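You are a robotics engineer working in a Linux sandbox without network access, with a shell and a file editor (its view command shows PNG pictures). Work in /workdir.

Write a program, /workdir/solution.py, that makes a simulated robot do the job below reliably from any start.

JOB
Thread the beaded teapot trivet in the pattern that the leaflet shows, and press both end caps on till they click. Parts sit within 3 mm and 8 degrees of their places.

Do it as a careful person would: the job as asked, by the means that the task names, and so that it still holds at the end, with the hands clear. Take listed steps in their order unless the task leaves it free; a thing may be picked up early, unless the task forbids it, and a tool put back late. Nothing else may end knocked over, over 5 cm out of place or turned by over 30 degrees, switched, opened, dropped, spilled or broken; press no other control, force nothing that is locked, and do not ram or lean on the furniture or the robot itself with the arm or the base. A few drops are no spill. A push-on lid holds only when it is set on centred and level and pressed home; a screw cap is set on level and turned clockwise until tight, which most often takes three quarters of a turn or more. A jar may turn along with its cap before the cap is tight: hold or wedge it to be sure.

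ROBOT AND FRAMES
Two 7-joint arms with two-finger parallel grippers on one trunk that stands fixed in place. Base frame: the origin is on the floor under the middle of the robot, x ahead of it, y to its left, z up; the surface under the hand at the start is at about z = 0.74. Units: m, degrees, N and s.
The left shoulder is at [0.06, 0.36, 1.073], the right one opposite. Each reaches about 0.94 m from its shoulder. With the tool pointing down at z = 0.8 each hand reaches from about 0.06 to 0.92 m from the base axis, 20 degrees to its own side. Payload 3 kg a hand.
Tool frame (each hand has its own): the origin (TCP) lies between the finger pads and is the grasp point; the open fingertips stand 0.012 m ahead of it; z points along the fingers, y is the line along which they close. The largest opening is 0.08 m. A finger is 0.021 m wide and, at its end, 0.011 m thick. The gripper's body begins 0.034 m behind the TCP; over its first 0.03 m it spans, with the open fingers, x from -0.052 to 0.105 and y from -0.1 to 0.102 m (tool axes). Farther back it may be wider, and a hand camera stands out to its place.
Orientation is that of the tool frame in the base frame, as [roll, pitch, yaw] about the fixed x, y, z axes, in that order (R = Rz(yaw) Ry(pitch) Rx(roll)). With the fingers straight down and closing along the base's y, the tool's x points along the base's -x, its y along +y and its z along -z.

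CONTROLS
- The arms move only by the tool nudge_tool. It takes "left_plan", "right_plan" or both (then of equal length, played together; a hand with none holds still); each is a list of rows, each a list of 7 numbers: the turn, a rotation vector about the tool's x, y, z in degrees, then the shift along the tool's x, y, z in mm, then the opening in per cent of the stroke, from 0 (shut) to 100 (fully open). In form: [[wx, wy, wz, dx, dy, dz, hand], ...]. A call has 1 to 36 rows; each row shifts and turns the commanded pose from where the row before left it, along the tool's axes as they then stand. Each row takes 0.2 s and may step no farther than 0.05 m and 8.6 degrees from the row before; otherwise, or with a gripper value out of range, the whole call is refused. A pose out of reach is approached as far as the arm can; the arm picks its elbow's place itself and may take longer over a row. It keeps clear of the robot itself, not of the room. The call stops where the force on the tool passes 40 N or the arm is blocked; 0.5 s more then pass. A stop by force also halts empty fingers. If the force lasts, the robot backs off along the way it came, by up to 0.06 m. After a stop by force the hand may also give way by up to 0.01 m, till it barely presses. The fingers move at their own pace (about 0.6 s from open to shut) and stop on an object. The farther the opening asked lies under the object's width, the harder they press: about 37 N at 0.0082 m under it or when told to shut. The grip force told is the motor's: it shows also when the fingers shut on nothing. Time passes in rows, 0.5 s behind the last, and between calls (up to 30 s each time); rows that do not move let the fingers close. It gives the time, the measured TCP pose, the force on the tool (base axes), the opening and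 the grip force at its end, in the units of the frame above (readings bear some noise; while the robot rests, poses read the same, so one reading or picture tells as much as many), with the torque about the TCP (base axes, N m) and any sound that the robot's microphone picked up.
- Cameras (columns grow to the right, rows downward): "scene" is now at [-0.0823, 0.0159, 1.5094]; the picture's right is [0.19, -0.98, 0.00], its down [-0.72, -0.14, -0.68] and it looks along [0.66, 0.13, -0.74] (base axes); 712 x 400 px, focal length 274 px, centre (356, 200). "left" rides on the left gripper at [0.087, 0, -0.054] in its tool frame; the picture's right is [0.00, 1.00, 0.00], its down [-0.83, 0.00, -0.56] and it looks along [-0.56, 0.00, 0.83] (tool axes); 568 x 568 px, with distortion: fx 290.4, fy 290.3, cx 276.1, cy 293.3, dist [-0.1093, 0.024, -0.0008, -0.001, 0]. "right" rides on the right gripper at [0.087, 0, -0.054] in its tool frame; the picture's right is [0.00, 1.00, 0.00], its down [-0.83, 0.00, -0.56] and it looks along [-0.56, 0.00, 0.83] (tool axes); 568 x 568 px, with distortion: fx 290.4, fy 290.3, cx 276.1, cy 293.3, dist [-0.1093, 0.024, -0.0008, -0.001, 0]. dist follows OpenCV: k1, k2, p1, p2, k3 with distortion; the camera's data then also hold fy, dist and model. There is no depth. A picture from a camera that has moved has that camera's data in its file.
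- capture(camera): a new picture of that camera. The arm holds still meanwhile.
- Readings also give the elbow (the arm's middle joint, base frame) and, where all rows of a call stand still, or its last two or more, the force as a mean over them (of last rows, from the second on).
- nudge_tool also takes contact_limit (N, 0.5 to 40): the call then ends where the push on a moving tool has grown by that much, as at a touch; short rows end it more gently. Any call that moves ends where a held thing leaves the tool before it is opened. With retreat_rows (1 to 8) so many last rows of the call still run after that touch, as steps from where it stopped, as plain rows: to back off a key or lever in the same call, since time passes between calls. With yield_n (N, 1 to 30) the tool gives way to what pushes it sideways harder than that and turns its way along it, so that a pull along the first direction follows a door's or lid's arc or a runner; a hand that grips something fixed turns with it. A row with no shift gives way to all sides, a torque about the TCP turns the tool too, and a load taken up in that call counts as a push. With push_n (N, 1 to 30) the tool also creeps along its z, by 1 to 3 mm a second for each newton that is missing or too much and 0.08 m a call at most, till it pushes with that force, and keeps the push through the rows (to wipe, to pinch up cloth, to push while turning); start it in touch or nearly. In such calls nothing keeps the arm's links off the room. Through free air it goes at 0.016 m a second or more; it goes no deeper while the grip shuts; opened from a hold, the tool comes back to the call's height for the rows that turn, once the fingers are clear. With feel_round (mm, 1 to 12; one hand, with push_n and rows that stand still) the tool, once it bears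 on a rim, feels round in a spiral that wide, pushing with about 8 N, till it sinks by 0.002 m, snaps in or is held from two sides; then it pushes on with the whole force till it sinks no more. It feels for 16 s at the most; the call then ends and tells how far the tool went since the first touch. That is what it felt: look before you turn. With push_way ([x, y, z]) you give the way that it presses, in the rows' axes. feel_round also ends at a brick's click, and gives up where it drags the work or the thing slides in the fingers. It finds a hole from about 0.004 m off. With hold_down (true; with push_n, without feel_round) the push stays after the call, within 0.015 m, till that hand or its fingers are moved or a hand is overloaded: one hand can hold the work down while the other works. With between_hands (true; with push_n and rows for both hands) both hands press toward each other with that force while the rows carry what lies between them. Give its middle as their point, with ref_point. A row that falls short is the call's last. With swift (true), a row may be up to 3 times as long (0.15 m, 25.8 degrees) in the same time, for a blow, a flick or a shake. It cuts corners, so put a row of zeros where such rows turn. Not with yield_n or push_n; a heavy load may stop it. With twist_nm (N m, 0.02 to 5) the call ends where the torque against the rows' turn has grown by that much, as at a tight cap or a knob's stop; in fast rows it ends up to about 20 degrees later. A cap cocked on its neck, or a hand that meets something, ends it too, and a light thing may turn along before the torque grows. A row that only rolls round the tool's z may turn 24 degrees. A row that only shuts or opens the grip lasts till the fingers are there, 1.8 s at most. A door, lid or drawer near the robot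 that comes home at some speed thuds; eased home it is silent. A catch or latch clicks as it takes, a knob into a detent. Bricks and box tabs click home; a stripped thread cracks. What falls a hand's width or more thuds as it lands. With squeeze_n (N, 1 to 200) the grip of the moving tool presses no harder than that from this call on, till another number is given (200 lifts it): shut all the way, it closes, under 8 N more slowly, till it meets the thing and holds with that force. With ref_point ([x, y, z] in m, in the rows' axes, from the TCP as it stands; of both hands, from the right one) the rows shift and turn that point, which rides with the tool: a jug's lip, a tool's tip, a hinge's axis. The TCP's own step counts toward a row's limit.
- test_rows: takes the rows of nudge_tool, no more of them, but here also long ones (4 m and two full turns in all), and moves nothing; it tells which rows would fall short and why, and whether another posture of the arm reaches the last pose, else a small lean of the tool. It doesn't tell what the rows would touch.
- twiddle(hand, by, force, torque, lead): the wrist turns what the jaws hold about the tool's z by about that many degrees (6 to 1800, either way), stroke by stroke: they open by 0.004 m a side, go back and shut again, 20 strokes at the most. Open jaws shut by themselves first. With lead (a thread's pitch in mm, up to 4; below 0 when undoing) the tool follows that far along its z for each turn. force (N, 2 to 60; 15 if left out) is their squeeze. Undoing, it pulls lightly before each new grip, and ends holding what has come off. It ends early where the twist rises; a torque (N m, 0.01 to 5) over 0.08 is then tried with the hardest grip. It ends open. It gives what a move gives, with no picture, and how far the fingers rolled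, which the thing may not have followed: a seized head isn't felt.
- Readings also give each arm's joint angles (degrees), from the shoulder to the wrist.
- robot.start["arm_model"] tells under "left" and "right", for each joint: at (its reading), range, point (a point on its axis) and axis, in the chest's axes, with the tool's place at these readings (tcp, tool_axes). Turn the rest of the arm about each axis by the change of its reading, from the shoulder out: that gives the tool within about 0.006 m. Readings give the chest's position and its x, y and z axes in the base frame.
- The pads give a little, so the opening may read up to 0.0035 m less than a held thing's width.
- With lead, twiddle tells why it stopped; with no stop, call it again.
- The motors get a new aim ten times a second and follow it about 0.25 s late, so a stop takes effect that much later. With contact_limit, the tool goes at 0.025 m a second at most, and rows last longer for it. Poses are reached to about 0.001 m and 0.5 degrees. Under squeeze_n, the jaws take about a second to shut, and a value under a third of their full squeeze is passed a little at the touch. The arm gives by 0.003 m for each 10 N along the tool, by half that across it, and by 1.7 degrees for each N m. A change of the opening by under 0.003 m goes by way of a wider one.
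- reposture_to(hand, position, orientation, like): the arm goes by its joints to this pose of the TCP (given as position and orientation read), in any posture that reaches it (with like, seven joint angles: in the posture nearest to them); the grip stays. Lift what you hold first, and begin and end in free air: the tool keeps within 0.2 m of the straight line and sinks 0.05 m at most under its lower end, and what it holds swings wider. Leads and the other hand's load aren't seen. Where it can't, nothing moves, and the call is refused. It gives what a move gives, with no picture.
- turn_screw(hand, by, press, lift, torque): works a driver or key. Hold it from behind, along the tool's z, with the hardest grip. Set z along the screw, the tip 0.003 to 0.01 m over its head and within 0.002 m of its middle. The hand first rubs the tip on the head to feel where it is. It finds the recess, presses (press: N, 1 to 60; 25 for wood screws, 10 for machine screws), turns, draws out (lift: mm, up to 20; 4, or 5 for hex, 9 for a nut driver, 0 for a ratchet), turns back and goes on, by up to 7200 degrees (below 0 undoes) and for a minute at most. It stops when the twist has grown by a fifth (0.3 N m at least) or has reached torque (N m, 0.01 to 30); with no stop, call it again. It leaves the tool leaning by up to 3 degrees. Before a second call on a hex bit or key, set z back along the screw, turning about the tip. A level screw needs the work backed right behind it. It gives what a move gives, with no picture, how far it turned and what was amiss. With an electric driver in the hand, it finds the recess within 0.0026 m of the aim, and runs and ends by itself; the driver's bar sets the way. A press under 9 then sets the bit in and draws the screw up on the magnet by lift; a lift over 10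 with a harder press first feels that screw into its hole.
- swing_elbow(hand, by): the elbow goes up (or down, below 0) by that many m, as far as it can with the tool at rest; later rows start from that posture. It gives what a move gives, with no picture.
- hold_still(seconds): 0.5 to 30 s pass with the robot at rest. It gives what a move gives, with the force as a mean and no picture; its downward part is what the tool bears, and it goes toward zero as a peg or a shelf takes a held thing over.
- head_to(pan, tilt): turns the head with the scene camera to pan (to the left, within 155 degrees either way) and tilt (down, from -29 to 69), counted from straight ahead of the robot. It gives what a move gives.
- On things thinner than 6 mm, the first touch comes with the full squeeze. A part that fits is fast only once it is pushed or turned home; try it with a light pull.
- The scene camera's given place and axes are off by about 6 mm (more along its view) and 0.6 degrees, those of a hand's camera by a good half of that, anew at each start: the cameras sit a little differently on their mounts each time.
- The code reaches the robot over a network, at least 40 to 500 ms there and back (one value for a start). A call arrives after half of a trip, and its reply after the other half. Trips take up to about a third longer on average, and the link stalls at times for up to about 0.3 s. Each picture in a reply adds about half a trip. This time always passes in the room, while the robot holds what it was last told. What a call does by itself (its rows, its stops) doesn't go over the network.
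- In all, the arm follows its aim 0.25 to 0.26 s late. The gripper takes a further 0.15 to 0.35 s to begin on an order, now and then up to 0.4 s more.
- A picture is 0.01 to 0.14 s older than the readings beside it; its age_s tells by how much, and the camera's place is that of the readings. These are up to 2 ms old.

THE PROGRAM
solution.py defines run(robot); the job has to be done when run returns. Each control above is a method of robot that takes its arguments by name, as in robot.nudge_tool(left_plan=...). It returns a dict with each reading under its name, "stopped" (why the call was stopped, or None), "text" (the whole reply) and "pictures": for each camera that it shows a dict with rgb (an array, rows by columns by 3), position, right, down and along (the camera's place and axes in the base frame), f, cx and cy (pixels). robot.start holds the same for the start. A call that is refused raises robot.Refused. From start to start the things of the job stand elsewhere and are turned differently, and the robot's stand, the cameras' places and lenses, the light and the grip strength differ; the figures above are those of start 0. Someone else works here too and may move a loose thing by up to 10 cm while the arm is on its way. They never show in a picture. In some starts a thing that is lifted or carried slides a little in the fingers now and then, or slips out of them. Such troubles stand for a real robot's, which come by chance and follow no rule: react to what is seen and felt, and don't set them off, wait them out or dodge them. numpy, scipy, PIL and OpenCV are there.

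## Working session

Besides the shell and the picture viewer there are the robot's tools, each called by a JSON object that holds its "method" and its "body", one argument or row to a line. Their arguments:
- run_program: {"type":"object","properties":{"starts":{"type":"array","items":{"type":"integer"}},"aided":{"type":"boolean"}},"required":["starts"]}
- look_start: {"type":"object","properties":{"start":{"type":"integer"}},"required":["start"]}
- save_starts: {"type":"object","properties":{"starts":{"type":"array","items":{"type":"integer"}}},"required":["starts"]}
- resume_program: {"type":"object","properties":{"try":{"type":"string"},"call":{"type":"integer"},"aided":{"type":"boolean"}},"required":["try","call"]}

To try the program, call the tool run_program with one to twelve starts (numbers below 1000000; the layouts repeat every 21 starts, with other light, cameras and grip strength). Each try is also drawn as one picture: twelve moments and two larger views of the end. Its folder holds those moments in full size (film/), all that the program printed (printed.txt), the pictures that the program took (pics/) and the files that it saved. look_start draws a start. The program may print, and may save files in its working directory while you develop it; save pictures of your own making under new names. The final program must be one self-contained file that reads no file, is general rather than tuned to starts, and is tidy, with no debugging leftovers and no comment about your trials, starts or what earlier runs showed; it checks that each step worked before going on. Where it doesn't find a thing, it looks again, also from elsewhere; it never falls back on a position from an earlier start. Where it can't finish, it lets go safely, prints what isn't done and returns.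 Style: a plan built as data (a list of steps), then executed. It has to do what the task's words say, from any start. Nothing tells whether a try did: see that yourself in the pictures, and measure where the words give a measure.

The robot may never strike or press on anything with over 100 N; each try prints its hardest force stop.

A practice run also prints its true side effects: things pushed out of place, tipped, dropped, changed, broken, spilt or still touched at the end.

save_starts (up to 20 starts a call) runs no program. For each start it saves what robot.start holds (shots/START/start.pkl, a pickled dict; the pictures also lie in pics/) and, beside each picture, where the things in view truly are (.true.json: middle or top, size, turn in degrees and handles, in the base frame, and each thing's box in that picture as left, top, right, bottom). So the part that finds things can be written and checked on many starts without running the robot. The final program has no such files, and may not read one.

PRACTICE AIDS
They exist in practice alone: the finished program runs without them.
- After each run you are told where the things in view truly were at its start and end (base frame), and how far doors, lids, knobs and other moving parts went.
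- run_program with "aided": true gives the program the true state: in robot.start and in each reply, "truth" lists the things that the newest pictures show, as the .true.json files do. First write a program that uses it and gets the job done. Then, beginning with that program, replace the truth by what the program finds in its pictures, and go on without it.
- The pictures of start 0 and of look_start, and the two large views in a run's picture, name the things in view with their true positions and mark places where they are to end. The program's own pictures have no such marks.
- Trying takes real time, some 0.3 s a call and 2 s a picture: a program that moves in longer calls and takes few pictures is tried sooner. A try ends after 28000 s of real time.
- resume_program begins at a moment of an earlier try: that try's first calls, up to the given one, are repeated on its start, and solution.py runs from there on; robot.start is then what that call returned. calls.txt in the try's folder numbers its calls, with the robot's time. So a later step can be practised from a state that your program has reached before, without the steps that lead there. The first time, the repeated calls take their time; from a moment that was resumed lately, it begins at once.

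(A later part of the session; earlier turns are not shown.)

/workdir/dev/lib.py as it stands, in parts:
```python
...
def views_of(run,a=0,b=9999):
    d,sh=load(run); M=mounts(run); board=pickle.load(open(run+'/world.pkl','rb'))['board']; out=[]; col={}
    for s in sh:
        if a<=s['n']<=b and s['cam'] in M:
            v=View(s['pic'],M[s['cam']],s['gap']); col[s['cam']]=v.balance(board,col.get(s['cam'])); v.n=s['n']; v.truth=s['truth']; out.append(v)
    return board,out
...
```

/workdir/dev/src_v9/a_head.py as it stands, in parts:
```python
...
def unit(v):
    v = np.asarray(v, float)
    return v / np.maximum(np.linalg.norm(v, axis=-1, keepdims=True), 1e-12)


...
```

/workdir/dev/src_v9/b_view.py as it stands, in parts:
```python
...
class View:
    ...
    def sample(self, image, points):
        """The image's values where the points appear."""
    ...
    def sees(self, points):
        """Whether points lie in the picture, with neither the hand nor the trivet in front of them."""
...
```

View /tmp/a.png

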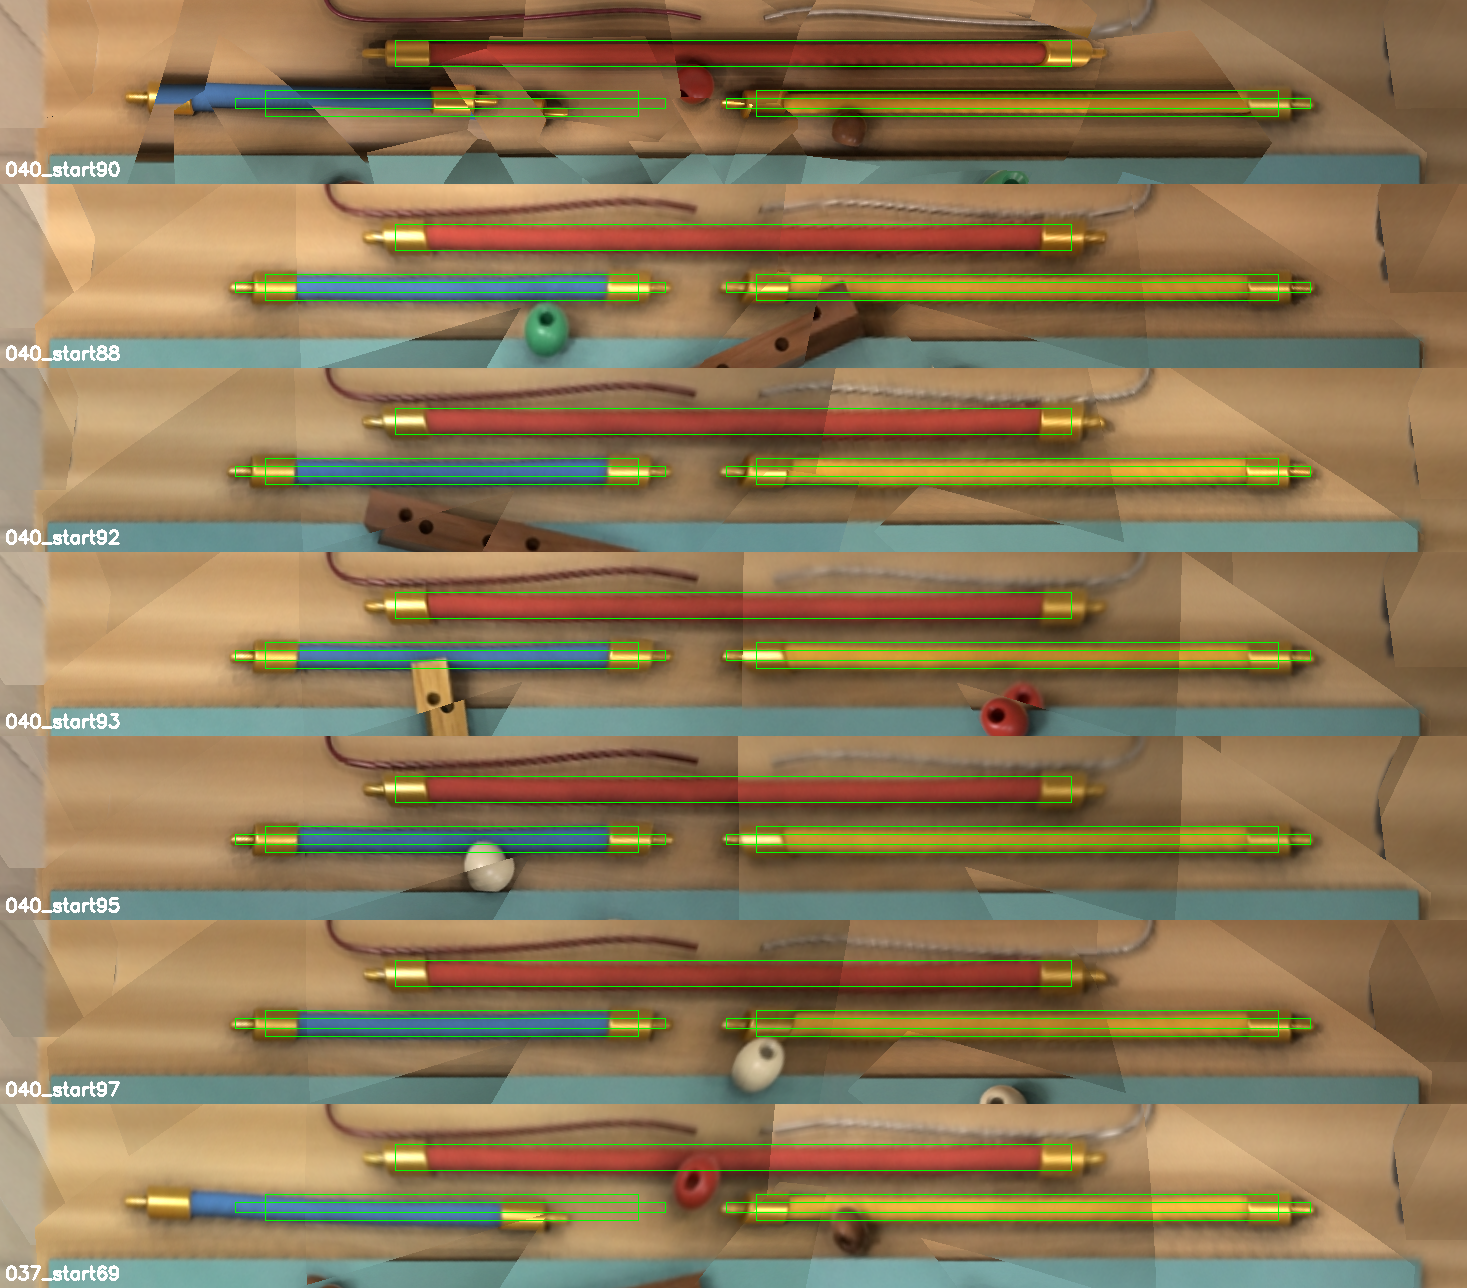

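```bash
cd /workdir && cat src/b_view.py src/d_frame.py
```

```text
# ---------------------------------------------------------------- cameras

CAMERA_PLACE = np.array([0.087, 0.0, -0.054])
CAMERA_AXES = nearest_rotation(np.column_stack([[0, 1, 0], [-0.8271, 0, -0.5621], [-0.5621, 0, 0.8271]]))
TINT_SPREAD = np.array([0.17, 0.11, 0.45])


class View:
    """One picture with its camera.  `mount` corrects how a hand's camera really sits."""

    def __init__(self, picture, mount=None, gap=0.08):
        self.rgb = picture["rgb"].astype(np.float32)
        self.focal = np.array([picture["f"], picture.get("fy", picture["f"])])
        self.centre = np.array([picture["cx"], picture["cy"]])
        self.dist = np.array(picture.get("dist", np.zeros(5)), float)
        self.given_axes = nearest_rotation(np.column_stack([picture[k] for k in ("right", "down", "along")]))
        self.given_place = np.array(picture["position"], float)
        self.tool_axes = self.given_axes @ CAMERA_AXES.T
        self.tool_place = self.given_place - self.tool_axes @ CAMERA_PLACE
        self.name = uuid4()
        self.gap = gap
        self.blockers = []
        self.tints = None
        self.set_mount(np.zeros(6) if mount is None else mount)

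    def set_mount(self, mount):
        self.axes = self.given_axes @ Rotation.from_rotvec(mount[:3]).as_matrix()
        self.place = self.given_place + self.given_axes @ mount[3:]

    def pixels(self, points):
        """Pixels of points, and whether each lies in the picture."""
        local = (points - self.place) @ self.axes
        depth = np.maximum(local[..., 2], 1e-4)
        x, y = local[..., 0] / depth, local[..., 1] / depth
        r2 = np.minimum(x * x + y * y, 9.0)
        k1, k2, p1, p2, k3 = self.dist
        scale = 1 + r2 * (k1 + r2 * (k2 + r2 * k3))
        u = self.focal[0] * (x * scale + 2 * p1 * x * y + p2 * (r2 + 2 * x * x)) + self.centre[0]
        v = self.focal[1] * (y * scale + p1 * (r2 + 2 * y * y) + 2 * p2 * x * y) + self.centre[1]
        rows, columns = self.rgb.shape[:2]
        inside = (u > 1) & (u < columns - 2) & (v > 1) & (v < rows - 2)
        return np.stack([u, v], -1), inside

    def sample(self, image, points):
        """The image's values where the points appear."""
        uv, _ = self.pixels(points)
        flat = np.clip(uv, -9, 9999).reshape(-1, 2).astype(np.float32)
        count = len(flat)
        flat = np.pad(flat, ((0, 512 - count % 512), (0, 0))).reshape(-1, 512, 2)
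        values = cv2.remap(image, flat, None, cv2.INTER_LINEAR, borderMode=cv2.BORDER_REPLICATE)
        return values.reshape(-1, *image.shape[2:])[:count].reshape(uv.shape[:-1] + image.shape[2:])

    def to_tool(self, points):
        return (points - self.tool_place) @ self.tool_axes

    def from_tool(self, points):
        return points @ self.tool_axes.T + self.tool_place

    def sees(self, points):
        """Whether points lie in the picture, with neither the hand nor the trivet in front of them."""
        clear = self.pixels(points)[1]
        for box in hand_boxes(self.gap)[:7]:
            clear = clear & ~crosses_box(self.to_tool(self.place), self.to_tool(points), box)
        for box in self.blockers:
            clear = clear & ~crosses_box(self.place, points, box)
        return clear

    def teal(self):
        hsv = cv2.cvtColor(cv2.GaussianBlur(self.rgb, (0, 0), 1.0) / 255, cv2.COLOR_RGB2HSV)
        hue, saturation, value = np.moveaxis(hsv, -1, 0)
        return ((hue > 140) & (hue < 215) & (saturation > 0.14) & (value > 0.14)).astype(np.float32)

    def balance(self, board, reference=None):
        """Turns the colours into tints against the board's colour, which it returns."""
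        grid = plane_grid(board - BOARD_HALF, board + BOARD_HALF, BOARD_Z, 0.006)
        grid = grid[self.pixels(grid)[1] & (self.sample(self.teal(), grid) > 0.9)]
        if len(grid) > 30 or reference is None:
            reference = np.median(self.sample(self.rgb, grid), axis=0) if len(grid) else self.rgb.mean((0, 1))
        red, green, blue = np.moveaxis(np.log((cv2.GaussianBlur(self.rgb, (0, 0), 0.7) + 4) / (reference + 4)), -1, 0)
        self.tints = np.dstack([red - green, blue - green, green]).astype(np.float32)
        return reference


def likeness(tints, kind):
    """How much tints look like a kind of part, from 0 to 1."""
    return np.exp(-0.5 * np.sum(((tints - kind.tint) / TINT_SPREAD) ** 2, axis=-1)).astype(np.float32)


def find_board(views, step):
    """The middle of the teal work board, or None."""
    grid = plane_grid((0.2, -0.8), (1.2, 0.9), BOARD_Z, step)
    teal, seen = np.zeros(grid.shape[:2]), np.zeros(grid.shape[:2])
    for view in views:
        inside = view.pixels(grid)[1]
        teal += inside * view.sample(view.teal(), grid)
        seen += inside
    share = np.minimum(2.5 * teal / np.maximum(seen, 1), 1)
    size = np.round(2 * BOARD_HALF / step).astype(int)
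    cover = cv2.blur(np.where(seen > 0, share, 0.5), (size[1], size[0]), borderType=cv2.BORDER_CONSTANT)
    best = np.unravel_index(cover.argmax(), cover.shape)
    return grid[best][:2] - (1 - size % 2) * step / 2 if cover[best] > 0.6 else None
# ---------------------------------------------------------------- seeing the rods and the bars


def row_way(frame):
    """The direction of the row of rods.  A frame is [x, y, turn] of that row's middle."""
    return np.array([-np.sin(np.radians(frame[2])), np.cos(np.radians(frame[2])), 0.0])


def rod_point(frame, rod, z):
    return np.array([frame[0], frame[1], z]) + ROD_OFFSETS[rod] * row_way(frame)


def fit_frame(views, guess, covered, search):
    """Finds the row of rods within `search` of a guess, from their sides above the heights `covered`."""
    step = 0.00025
    shifts = np.arange(-1.5 * search - 0.012, 1.5 * search + 0.012, step)
    half = round(ROD_RADIUS / step)
    responses, slopes = [], []
    for view, rod in product(views, range(4)):
        heights = np.arange(ROD_TIPS[rod] - 0.006, max(covered[rod] + 0.002, ROD_TIPS[rod] - 0.07), -0.003)
        points = np.array([rod_point(guess, rod, z) for z in heights]).reshape(-1, 3)
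        points = points[view.sees(points) & (np.linalg.norm(points - view.place, axis=1) < 0.3)]
        points = points[unit(view.place - points)[:, 2] < 0.95]
        if len(points):
            sideways = unit(np.cross(points - view.place, UP))
            cuts = points[:, None] + sideways[:, None] * shifts[:, None]
            colours = cv2.GaussianBlur(view.sample(view.rgb, cuts), (0, 0), sigmaX=1.5, sigmaY=0.6)
            edge = edge_strength(colours, 1.0)
            wood = likeness(view.sample(view.tints, cuts), ROD) ** 0.3
            responses.append(np.sqrt(np.roll(edge, half, 1) * np.roll(edge, -half, 1)) * wood)
            swing = np.radians(np.cross(UP, ROD_OFFSETS[rod] * row_way(guess)))
            slopes.append(np.column_stack([sideways[:, :2], sideways @ swing]))
    if not responses:
        return None
    responses, slopes = np.concatenate(responses), np.concatenate(slopes)
    index = np.arange(len(slopes))
    moves = np.arange(-search, search + 1e-6, 0.001)
    trials = np.array(list(product(moves, moves, np.arange(-4.0, 4.1))))
    columns = np.round((trials @ slopes.T - shifts[0]) / step).astype(int).clip(0, len(shifts) - 1)
    fit = trials[np.sqrt(responses)[index, columns].mean(1).argmax()]
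    near = responses ** 2 * (np.abs(shifts - (slopes @ fit)[:, None]) < 0.0015)
    strength = np.sqrt(near.max(1))
    near = np.maximum(near - 0.5 * near.max(1, keepdims=True), 0) + 1e-12
    found = near @ shifts / near.sum(1)
    for _ in range(6):
        weight = np.minimum(strength / 3, 1) / (1 + ((found - slopes @ fit) / 0.0004) ** 2)
        design = np.vstack([slopes * weight[:, None], np.diag([0.3, 0.3, 0.0003])])
        fit = np.linalg.lstsq(design, np.r_[found * weight, 0, 0, 0], rcond=None)[0]
    note('frame', guess + fit, len(weight), np.mean(weight > 0.5), np.median(np.abs(found - slopes @ fit)))
    return guess + fit if np.mean(weight > 0.5) > 0.35 and np.sum(weight > 0.5) > 20 else None


def bar_axes(way, normal=UP):
    """A bar's own axes: along its length, across it, and through its holes."""
    side = unit(np.cross(normal, way))
    return np.column_stack([way, side, np.cross(way, side)])


def hole_mouths(kind, centre, axes):
    return centre + ROD_OFFSETS[:, None] * axes[..., None, :, 0] + kind.height / 2 * axes[..., None, :, 2]


def hole_score(view, kind, mouths, normal=UP):
    """How far the picture has dark spots in a bar's wood at these places."""
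    ring = circle(normal, 12)
    inner, outer = (view.sample(view.tints, mouths[..., None, :] + ring * radius) for radius in (0.0018, 0.0066))
    contrast = np.sort(outer[..., 2] - inner[..., 2], axis=-1)[..., :8].mean(-1)
    return np.clip(contrast / 0.5, 0, 1) * np.sqrt(likeness(outer, kind)).mean(-1)


def find_bar(view, kind, board, taken):
    """A bar that lies flat, by its row of holes: middle and axes, or None."""
    grid = search_grid(view, board, 0.0015, reach=0.36)
    grid[:, 2] = BOARD_Z + kind.height
    places = grid[view.sample(cv2.GaussianBlur(likeness(view.tints, kind), (0, 0), 4), grid) > 0.15]
    places = places[view.sees(places) & ~taken(places)]
    holes = np.array(list(islice(peaks(places, hole_score(view, kind, places), 0.2, 0.012), 20)))
    best, least = None, 2.9
    for first, second in combinations(holes, 2):
        span = np.linalg.norm(second - first)
        for apart in (1, 2, 3):
            if abs(span / (apart * 0.036) - 1) > 0.12:
                continue
            pitch = (second - first) / apart
            for before in range(4 - apart):
                mouths = first + (np.arange(4)[:, None] - before) * pitch
                hit = np.linalg.norm(mouths[:, None] - holes, axis=-1).min(1) < 0.004
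                body = mouths.mean(0) + np.array([-1.9, -1, 0, 1, 1.9])[:, None] * pitch
                woods = {sort: np.sqrt(likeness(view.sample(view.tints, body), sort)) for sort in BAR_KINDS}
                if max(BAR_KINDS, key=lambda sort: woods[sort].mean()) is not kind:
                    continue  # the other bar
                if hole_score(view, kind, body[1:-1]).mean() > 0.12:
                    continue  # a dark line, not a row of holes
                wood = woods[kind]
                score = hit.sum() + wood.mean() - 0.6
                if score > least and (hit.all() or wood[[0, -1]].min() > 0.45 and view.sees(body).all()):
                    middle = view.place + (mouths.mean(0) - view.place) * 0.036 / np.linalg.norm(pitch)
                    best, least = (middle - UP * kind.height / 2, bar_axes(unit(pitch))), score
    return best


def find_tipped_bar(views, kind, board, taken, rods_box):
    """A bar that hides its holes, by its colour: on its side, or aslant behind the board.  Middle and axes, or None."""
    step, edge = 0.002, board[0] + BOARD_HALF[0]
    grid = plane_grid(board - BOARD_HALF - (0.0, 0.08), board + BOARD_HALF + (0.022, 0.0), BOARD_Z + 0.010, step)
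    wood = np.zeros(grid.shape[:2], np.float32)
    for view in views:
        near = (unit(view.place - grid)[..., 2] > 0.7) & ~taken(grid)
        near[near] = view.sees(grid[near]) & ~crosses_box(view.place, grid[near], rods_box)
        wood[near] = np.maximum(wood[near], likeness(view.sample(view.tints, grid[near]), kind))
    offsets, fits = plane_grid((-0.1, -0.1), (0.101, 0.101), 0.0, step), []
    for way in circle(UP, 180)[:90]:
        along, aside = np.abs(offsets @ way) - BAR_LENGTH / 2, np.abs(offsets @ np.cross(UP, way))
        parts = [(along < 0) & (aside < 0.006), (along > 0.004) & (along < 0.024) & (aside < 0.006),
                 (along < 0) & (aside > 0.016) & (aside < 0.022)]
        score = cv2.filter2D(wood, -1, sum(k * part / part.sum() for k, part in zip((1, -0.5, -0.5), parts)),
                             borderType=cv2.BORDER_CONSTANT)
        fits.append((score.max(), grid.reshape(-1, 3)[score.argmax()], way))
    score, centre, way = max(fits, key=lambda fit: fit[0])
    note('tipped', kind.name, score, centre, way)
    if score < 0.4:
        return None
    if centre[0] < edge:
        return centre, bar_axes(way, np.cross(way, UP))
    return np.array([edge + 0.011, centre[1], BOARD_Z]), bar_axes(np.array([0.0, 1.0, 0.0]), unit([1, 0, 0.9]))


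def sight_holes(view, kind, centre, axes, slack=0.003):
    """The holes of a bar that show near where they are thought to be: [(hole's number, camera's place, ray)]."""
    found = []
    for number, mouth in enumerate(hole_mouths(kind, centre, axes)):
        rim = mouth + circle(axes[:, 2], 8) * 0.005
        if view.sees(rim).all() and unit(view.place - mouth) @ axes[:, 2] > 0.33:
            steps = np.arange(-slack, slack + 1e-6, 0.001)
            near = mouth + np.array(list(product(steps, steps))) @ axes[:, :2].T
            score = hole_score(view, kind, near, axes[:, 2])
            weight = np.maximum(score - 0.9 * score.max(), 0) + 1e-9
            darkest = weight @ near / weight.sum()
            middle, radius, support = fit_circle(view, darkest, axes[:, 2], HOLE_RADIUS, 0.0015, 0.0002)
            if score.max() > 0.15 and support > 0.6 and abs(radius / HOLE_RADIUS - 1) < 0.3:
                found.append((number, view.place, unit(middle - view.place)))
    return found


def fit_bar(kind, centre, axes, holes, leeway):
    """Moves a bar so that its holes lie on the lines of sight.  `leeway` is how far it may shift and turn."""
    numbers, places, rays = (np.array(column) for column in zip(*holes))

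    def moved(values):
        return centre + axes @ values[:3], axes @ Rotation.from_rotvec([0, *values[3:]], degrees=True).as_matrix()

    def misses(values):
        angles = np.cross(unit(hole_mouths(kind, *moved(values * leeway))[numbers] - places), rays)
        return np.concatenate([angles.ravel() / 0.0015, values])

    centre_now, axes_now = moved(least_squares(misses, np.zeros(5), loss="cauchy").x * leeway)
    missed = np.linalg.norm(np.cross(hole_mouths(kind, centre_now, axes_now)[numbers] - places, rays), axis=1)
    return centre_now, axes_now, [hole for hole, miss in zip(holes, missed) if miss < 0.0015]


def bar_end_heights(view, kind, frame, seat):
    """How far each half of a threaded bar is above its seat, by its far edge; None where that is not seen."""
    way, middle = row_way(frame), np.array([frame[0], frame[1], seat])
    back = np.cross(way, UP)
    back *= np.sign(back @ (middle - view.place))
    lifts = np.arange(-0.008, 0.09, 0.0005)
    heights = []
    for side in (1, -1):
        edge = middle + side * np.linspace(0.025, 0.07, 15)[:, None] * way + (back * kind.width + UP * kind.height) / 2
        points = edge[:, None] + lifts[:, None] * UP
        inside, outside = (likeness(view.sample(view.tints, points + back * k), kind) ** 0.15 for k in (-0.001, 0.001))
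        score = np.median((inside - outside) * view.sees(points), axis=0)
        weight = np.maximum(score - 0.8 * score.max(), 0) * (np.abs(lifts - lifts[score.argmax()]) < 0.005)
        heights.append(weight @ lifts / weight.sum() if score.max() > 0.3 else None)
    return heights
```

```bash
cd /workdir && cat src/c_round.py | head -130; grep -l " rake " runs/0[2-4]*/notes.txt | tr '\n' ' '
```

```text
# ---------------------------------------------------------------- seeing beads and caps


def edge_strength(colours, per_pixel):
    """Contrast per pixel along the last but one axis, with a change of hue counted double."""
    slope = np.gradient(colours, axis=-2) * per_pixel
    grey = slope.mean(-1, keepdims=True)
    return np.sqrt(grey[..., 0] ** 2 + 4 * np.sum((slope - grey) ** 2, axis=-1))


def fit_circle(view, centre, normal, radius, slack, roughness):
    """Fits a circle in a plane to the picture's edges: its middle, its radius, and the share of it that shows."""
    spokes = 60
    pixel = np.linalg.norm(centre - view.place) / view.focal[0]
    angle = np.arange(spokes) * 2 * np.pi / spokes
    design = np.column_stack([np.cos(angle), np.sin(angle), np.ones(spokes)])
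    index = np.arange(spokes)
    tolerance = max(0.4 * pixel, roughness)
    for band in (max(slack, 3 * pixel), max(0.1 * radius, 2.5 * pixel)):
        radii = radius + np.arange(-band, band + pixel / 8, pixel / 4)
        colours = view.sample(view.rgb, centre + circle(normal, spokes)[:, None] * np.maximum(radii, 0)[:, None])
        colours = cv2.GaussianBlur(colours, (0, 0), sigmaX=2.0, sigmaY=0.6, borderType=cv2.BORDER_REPLICATE)
        edge = edge_strength(colours, 4)
        steps = np.linspace(-band, band, 21)
        trials = np.array(list(product(steps, steps, radius + steps[6:15])))
        trials = trials[np.hypot(trials[:, 0], trials[:, 1]) + np.abs(trials[:, 2] - radius) <= band]
        columns = np.round((trials @ design.T - radii[0]) / (pixel / 4)).astype(int).clip(0, len(radii) - 1)
        fit = trials[np.sqrt(edge)[index, columns].mean(1).argmax()]
        peak = (edge * np.exp(-((radii - (design @ fit)[:, None]) / (2 * pixel)) ** 2)).argmax(1)
        for _ in range(4):
            peak = peak.clip(1, len(radii) - 2)
            peak += np.argmax([edge[index, peak + k] for k in (-1, 0, 1)], axis=0) - 1
        peak = peak.clip(1, len(radii) - 2)
        before, top, after = (edge[index, peak + k] for k in (-1, 0, 1))
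        found = radii[peak] + np.clip(0.5 * (after - before) / (2 * top - before - after + 1e-6), -1, 1) * pixel / 4
        for _ in range(6):
            weight = np.minimum(top / 4, 1) / (1 + ((found - design @ fit) / tolerance) ** 2)
            fit = np.linalg.lstsq(design * weight[:, None], found * weight, rcond=None)[0]
        first, second = across(normal)
        centre, radius = centre + fit[0] * first + fit[1] * second, max(fit[2], pixel)
    return centre, radius, np.mean((np.abs(found - design @ fit) < 2 * tolerance) & (top > 1.5))


@dataclass
class Evidence:
    """What is kept of a sighting."""
    place: np.ndarray
    ray: np.ndarray
    distance: float
    worth: float


@dataclass
class Sighting:
    """A round part's outline in one picture: the way to its middle, and how far its size says it is."""
    kind: Kind
    view: View
    local_ray: np.ndarray
    distance: float
    support: float

    @property
    def ray(self):
        return self.view.axes @ self.local_ray

    @property
    def point(self):
        return self.view.place + self.ray * self.distance

    def miss(self, point):
        return np.linalg.norm(np.cross(point - self.view.place, self.ray))

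    def evidence(self):
        worth = 4 * (self.support - 0.7) * min(2 * blob_score(self.view, self.kind, self.point), 1)
        return Evidence(self.view.place, self.ray, self.distance, worth)

    def is_clear(self):
        rim = self.point + circle(self.ray, 12) * self.kind.width / 2
        return (self.support > 0.74 and self.view.sees(rim).mean() > 0.8
                and blob_score(self.view, self.kind, self.point) > 0.3)


def fit_outline(view, kind, centre, slack=0.0037):
    """Fits the outline of a bead or cap near where it is thought to be."""
    roughness = 0.0003 if kind is CAP else 0.00025
    centre, radius, support = fit_circle(view, centre, unit(centre - view.place), kind.width / 2, slack, roughness)
    distance = kind.width / 2 / np.sin(np.arctan(radius / np.linalg.norm(centre - view.place)))
    return Sighting(kind, view, unit(centre - view.place) @ view.axes, distance, support)


def blob_score(view, kind, centres):
    """How far parts at these places would have their colour just inside their outline and another outside."""
    outward = circle(unit(centres - view.place), 16) * kind.width / 2
    core, inner, outer = (view.sample(view.tints, centres[..., None, :] + outward * k) for k in (0.4, 0.78, 1.22))
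    change = 1 - np.exp(-0.5 * np.sum(((inner - outer) / (0.14, 0.12, 0.28)) ** 2, axis=-1))
    rim = np.sqrt(likeness(inner, kind)) * change
    return rim.mean(-1) * np.sqrt(np.sqrt(likeness(core, kind)).mean(-1))


def on_board(board, places, inset=0.0):
    return np.all(np.abs(places[..., :2] - board) < BOARD_HALF - inset, axis=-1)


def resting_height(kind, board, places):
    """The height of the middle of a round part that lies at these places."""
    return np.where(on_board(board, places, -0.003), BOARD_Z + kind.height / 2, TABLE_Z + kind.width / 2)


def peaks(places, score, least, apart):
    """The best places in turn, each well apart from the better ones."""
    while len(places) and score.max() > least:
        place = places[score.argmax()]
        yield place
        keep = np.linalg.norm(places - place, axis=1) > apart
        places, score = places[keep], score[keep]


def search_grid(view, board, step, reach=0.40):
    """Places on the board and on the table round it that a picture shows from near enough."""
    grid = plane_grid(board - BOARD_HALF - (0.01, 0.14), board + BOARD_HALF + (0.12, 0.12), BOARD_Z, step)
    return grid[(np.linalg.norm(grid - view.place, axis=-1) < reach) & view.pixels(grid)[1]]


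def find_round_parts(view, board, taken, kinds=ROUND_KINDS):
    """All beads and caps that one picture shows.  `taken` tells of places where none can lie."""
    grid = search_grid(view, board, 0.0025)
    grid[:, 2] = resting_height(RED, board, grid)
    found = []
    for kind in kinds:
        places = grid[view.sample(cv2.GaussianBlur(likeness(view.tints, kind), (0, 0), 4), grid) > 0.2]
runs/027_start3/notes.txt runs/028_start3/notes.txt runs/029_start24/notes.txt runs/029_start27/notes.txt runs/029_start48/notes.txt runs/029_start6/notes.txt runs/031_start24/notes.txt runs/031_start27/notes.txt runs/033_start45/notes.txt runs/035_start66/notes.txt runs/037_start69/notes.txt runs/039_start87/notes.txt runs/040_start90/notes.txt 
```

```bash
cd /workdir && for r in 029_start6 029_start27 029_start48 031_start27 037_start69 039_start87; do echo == $r; grep -E "^\S+ (rake|raked|inspected end cap|pick end cap|TROUBLE) " runs/$r/notes.txt | cut -c1-170 | head -8; done
cat > /tmp/tints.py <<'PY'
exec(open('dev/lib.py').read())
for run in ['runs/040_start88','runs/040_start92','runs/040_start93','runs/040_start95','runs/040_start97','runs/040_start82','runs/040_start96','runs/040_start94']:
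    board,vs=views_of(run,0,32); out=[]
    for x,a,b in ((0.213,0.09,0.25),(0.213,-0.29,-0.05),(0.243,-0.17,0.17),(0.195,-0.3,0.3),(0.228,-0.3,0.3)):
        P=np.array([[board[0]+x+dx,board[1]+y,0.7478] for y in np.linspace(a,b,30) for dx in ((-0.003,0,0.003) if x in (0.213,0.243) else (0,))])
        T=np.vstack([v.sample(v.tints,P)[v.sees(P)&(unit(v.place-P)[:,2]>0.5)] for v in vs])
        out.append('%s±%s n%d'%(np.median(T,0).round(2),(1.48*np.median(np.abs(T-np.median(T,0)),0)).round(2),len(T)))
    print(run[-7:],*out,sep='\n    ')
PY
python3 /tmp/tints.py
```

```text
== 029_start6
[71] inspected end cap [0.8819 0.086  0.7497] [ 0.9477 -0.2221 -0.229 ] 103.23820472512602 2.0553911877014683
[138] rake end cap [0.8817 0.0864 0.7501] [0.8857 0.0485 0.749 ] [0.8857 0.3392 0.749 ] [   0.7836    0.0396    0.8392 -175.        2.        0.    ] 0.1 [0.0416 0.     0
[143] raked [-0.0015  0.2886 -0.0006] None [0.2, 0.0, -0.2]
[208] inspected end cap [0.9103 0.257  0.7504] [0. 0. 1.] 0.0 1.9514537733050021
[212] pick end cap [0.9101 0.2569 0.75  ] left [  0.9102   0.2573   0.763   -0.2033 -22.5238  -1.5828] 0.0337 2.81 0.06 err [ 0.2134  2.0934 -0.9558]
== 029_start27
[62] inspected end cap [0.8829 0.086  0.7498] [ 0.9477 -0.2221 -0.229 ] 103.23820472512602 1.882784376856962
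[110] rake end cap [0.8829 0.086  0.7496] [0.8869 0.0482 0.749 ] [0.8869 0.339  0.749 ] [   0.7845    0.0392    0.8393 -175.        2.        0.    ] 0.1 [0.0419 0.     0
[115] raked [-0.0023  0.2899  0.0013] None [0.4, 0.5, 0.1]
[157] inspected end cap [0.8806 0.3583 0.7502] [-0.9004  0.316   0.299 ] 72.60244928702582 3.343597440632208
[164] pick end cap [0.8806 0.3583 0.7502] left [   0.8759    0.3583    0.7576 -179.9154   17.61      0.2716] 0.0337 1.05 0.06 err [-0.1845  0.2403 -0.8538]
[185] inspected end cap [0.5952 0.4053 0.7625] [ 0.8658 -0.0773 -0.4943] 119.62579918705806 4.354721796368878
[189] pick end cap [0.5952 0.4053 0.7624] left [   0.5965    0.4059    0.7678 -160.0599  -14.6699    0.8734] 0.0337 0.0 0.06 err [ 0.1117  0.0184 -0.4597]
== 029_start48
[71] inspected end cap [0.882  0.0848 0.7496] [ 0.9208 -0.2979 -0.2517] 104.57615887208073 1.2012620325375063
[138] rake end cap [0.8819 0.0846 0.7499] [0.8859 0.0468 0.749 ] [0.8859 0.3391 0.749 ] [   0.7849    0.038     0.839  -175.        2.        0.    ] 0.1 [0.0404 0.     0
[143] raked [-0.0029  0.2947  0.0012] None [-0.7, -0.5, 0.2]
[168] inspected end cap [0.9006 0.2041 0.7497] [ 0.8024 -0.504  -0.3197] 108.64276750126871 3.5145022854512367
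[173] pick end cap [0.9005 0.2041 0.7497] left [  0.8982   0.2026   0.7631 -54.6984 -23.8598  12.5071] 0.0337 1.97 0.06 err [-0.8065 -0.5694 -0.793 ]
[197] inspected end cap [0.5959 0.4027 0.762 ] [ 0.7055 -0.7045 -0.077 ] 94.41614626428957 4.432614997139033
[201] pick end cap [0.596  0.4027 0.762 ] left [  0.596    0.4027   0.7675 -80.       0.       0.    ] 0.0337 0.0 0.06 err [ 1.1612 -0.6849 -0.8292]
[224] inspected end cap [0.5994 0.3977 0.7622] [ 0.6165 -0.6213 -0.4837] 118.92515291698793 4.32975888830738
== 031_start27
[62] inspected end cap [0.8825 0.0858 0.7504] [ 0.9208 -0.2979 -0.2517] 104.57615887208073 2.080498078647844
[110] rake end cap [0.8827 0.086  0.7503] [0.8867 0.0482 0.749 ] [0.8867 0.339  0.749 ] [   0.7848    0.0393    0.8393 -175.        2.        0.    ] 0.1 [0.0413 0.     0
[115] raked [-0.0034  0.288   0.0006] None [-0.3, -0.8, 0.4]
[154] inspected end cap [0.9016 0.2309 0.7503] [0. 0. 1.] 0.0 2.852399884025135
[161] rake end cap [0.9016 0.2309 0.7503] [0.9056 0.1931 0.749 ] [0.9056 0.339  0.749 ] [   0.806     0.1844    0.8414 -175.        0.        0.    ] 0.0 [0.0423 0.     0
[165] raked [-0.0001  0.1453  0.0003] None [0.5, -0.9, -0.1]
[205] inspected end cap [0.9142 0.3557 0.7488] [0. 0. 1.] 0.0 3.3470727386282313
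[224] pick end cap [0.9143 0.3556 0.7492] left [  0.9122   0.3566   0.7617  -0.4313 -24.4212  -4.2864] 0.0337 1.83 0.06 err [ 0.1586  0.1287 -0.2168]
== 037_start69
[88] inspected end cap [0.8826 0.0856 0.7498] [ 0.9208 -0.2979 -0.2517] 104.57615887208073 2.4284886035858615
[109] rake end cap [0.8826 0.0856 0.7498] [0.8866 0.0478 0.749 ] [0.8866 0.3392 0.749 ] [   0.7846    0.0388    0.8395 -175.        2.        0.    ] 0.1 [0.0416 0.     0
[115] raked [-0.0023  0.2878  0.0001] None [-0.2, 0.0, 0.0]
[158] inspected end cap [0.8993 0.1889 0.75  ] [ 0.7075 -0.6535 -0.269 ] 105.60476969714345 2.8151519232849007
[163] pick end cap [0.8992 0.1891 0.7497] left [  0.8967   0.189    0.7605 -50.7713 -19.8141  10.8354] 0.0337 2.04 0.06 err [ 1.0362 -0.758  -0.365 ]
[186] inspected end cap [0.5982 0.4047 0.7622] [ 0.1675 -0.9849 -0.0437] 92.50271148795993 4.774781169532792
[190] pick end cap [0.5982 0.4047 0.7622] left [  0.5985   0.4025   0.7679 -81.5674  20.5956   0.1976] 0.0337 0.0 0.06 err [ 0.7723 -1.2514 -0.7055]
[213] inspected end cap [0.5967 0.4049 0.7628] [ 0.0248 -0.7775  0.6283] 51.07273434566312 3.033163748348052
== 039_start87
[79] rake thick dark bar [ 0.876 -0.031  0.752] [0.88  0.072 0.749] [ 0.88  -0.286  0.749] [  0.7612   0.072    0.8154 180.      14.       0.    ] 0.8500000000000001 [0.0
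[86] raked [-0.0002 -0.3602  0.0025] None [0.8, 0.0, -0.2]
[118] TROUBLE the thick dark bar slipped out [  0.8771  -0.4302   0.84    89.7      0.     -12.7   ]
[438] inspected end cap [ 0.5995 -0.1139  0.7604] [0. 0. 1.] 0.0 4.975643240392968
[442] pick end cap [ 0.5996 -0.1137  0.7605] right [ 0.5996 -0.1137  0.766  60.      0.      0.    ] 0.0337 0.0 0.09 err [-2.278   1.3763 -0.8113]
[480] inspected end cap [0.5262 0.0378 0.7603] [0. 0. 1.] 0.0 6.139994775924725
[485] pick end cap [0.5262 0.0378 0.7604] left [  0.5262   0.0378   0.7659 -90.       0.       0.    ] 0.0337 0.0 0.06 err [-1.026   0.3099 -5.6777]
start88
    [-0.1   0.36 -0.3 ]±[0.02 0.01 0.12] n732
    [ 0.59 -0.93 -0.02]±[0.01 0.04 0.15] n692
    [ 1.14 -0.17 -0.71]±[0.02 0.03 0.13] n702
    [ 0.52 -0.31 -0.32]±[0.04 0.05 0.25] n251
    [ 0.53 -0.31 -0.48]±[0.04 0.06 0.29] n218
start92
    [-0.07  0.36 -0.41]±[0.02 0.01 0.1 ] n721
    [ 0.59 -0.93  0.01]±[0.01 0.03 0.09] n698
    [ 1.15 -0.17 -0.73]±[0.02 0.02 0.1 ] n741
    [ 0.53 -0.31 -0.4 ]±[0.02 0.04 0.17] n267
    [ 0.54 -0.31 -0.54]±[0.04 0.05 0.26] n223
start93
    [-0.08  0.35 -0.28]±[0.03 0.02 0.13] n690
    [ 0.6  -0.93  0.02]±[0.01 0.04 0.12] n638
    [ 1.15 -0.17 -0.67]±[0.03 0.03 0.11] n645
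    [ 0.52 -0.31 -0.31]±[0.03 0.06 0.23] n225
    [ 0.54 -0.31 -0.47]±[0.04 0.05 0.28] n201
start95
    [-0.08  0.36 -0.3 ]±[0.03 0.02 0.13] n714
    [ 0.59 -0.94  0.01]±[0.01 0.03 0.1 ] n675
    [ 1.15 -0.17 -0.71]±[0.02 0.03 0.13] n673
    [ 0.52 -0.31 -0.29]±[0.03 0.04 0.21] n242
    [ 0.53 -0.31 -0.46]±[0.04 0.05 0.25] n213
start97
    [-0.1   0.36 -0.32]±[0.02 0.02 0.11] n671
    [ 0.59 -0.95  0.03]±[0.01 0.04 0.15] n686
    [ 1.16 -0.18 -0.71]±[0.03 0.03 0.15] n669
    [ 0.52 -0.31 -0.3 ]±[0.03 0.05 0.21] n240
    [ 0.54 -0.32 -0.5 ]±[0.04 0.05 0.33] n207
start82
    [-0.09  0.36 -0.28]±[0.02 0.01 0.15] n726
    [ 0.58 -0.93 -0.02]±[0.02 0.04 0.15] n744
    [ 1.13 -0.16 -0.71]±[0.02 0.02 0.13] n695
    [ 0.52 -0.31 -0.27]±[0.03 0.05 0.23] n263
    [ 0.52 -0.3  -0.39]±[0.03 0.05 0.28] n218
start96
    [-0.08  0.35 -0.34]±[0.03 0.02 0.14] n717
    [ 0.6  -0.93 -0.01]±[0.01 0.03 0.16] n706
    [ 1.14 -0.17 -0.72]±[0.03 0.03 0.13] n731
    [ 0.52 -0.31 -0.32]±[0.03 0.05 0.26] n255
    [ 0.53 -0.31 -0.48]±[0.04 0.05 0.31] n218
start94
    [-0.1   0.36 -0.29]±[0.03 0.02 0.13] n804
    [ 0.59 -0.93  0.01]±[0.01 0.04 0.12] n710
    [ 1.14 -0.17 -0.71]±[0.03 0.03 0.12] n721
    [ 0.51 -0.31 -0.31]±[0.02 0.04 0.2 ] n268
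    [ 0.54 -0.31 -0.51]±[0.05 0.05 0.34] n223
```

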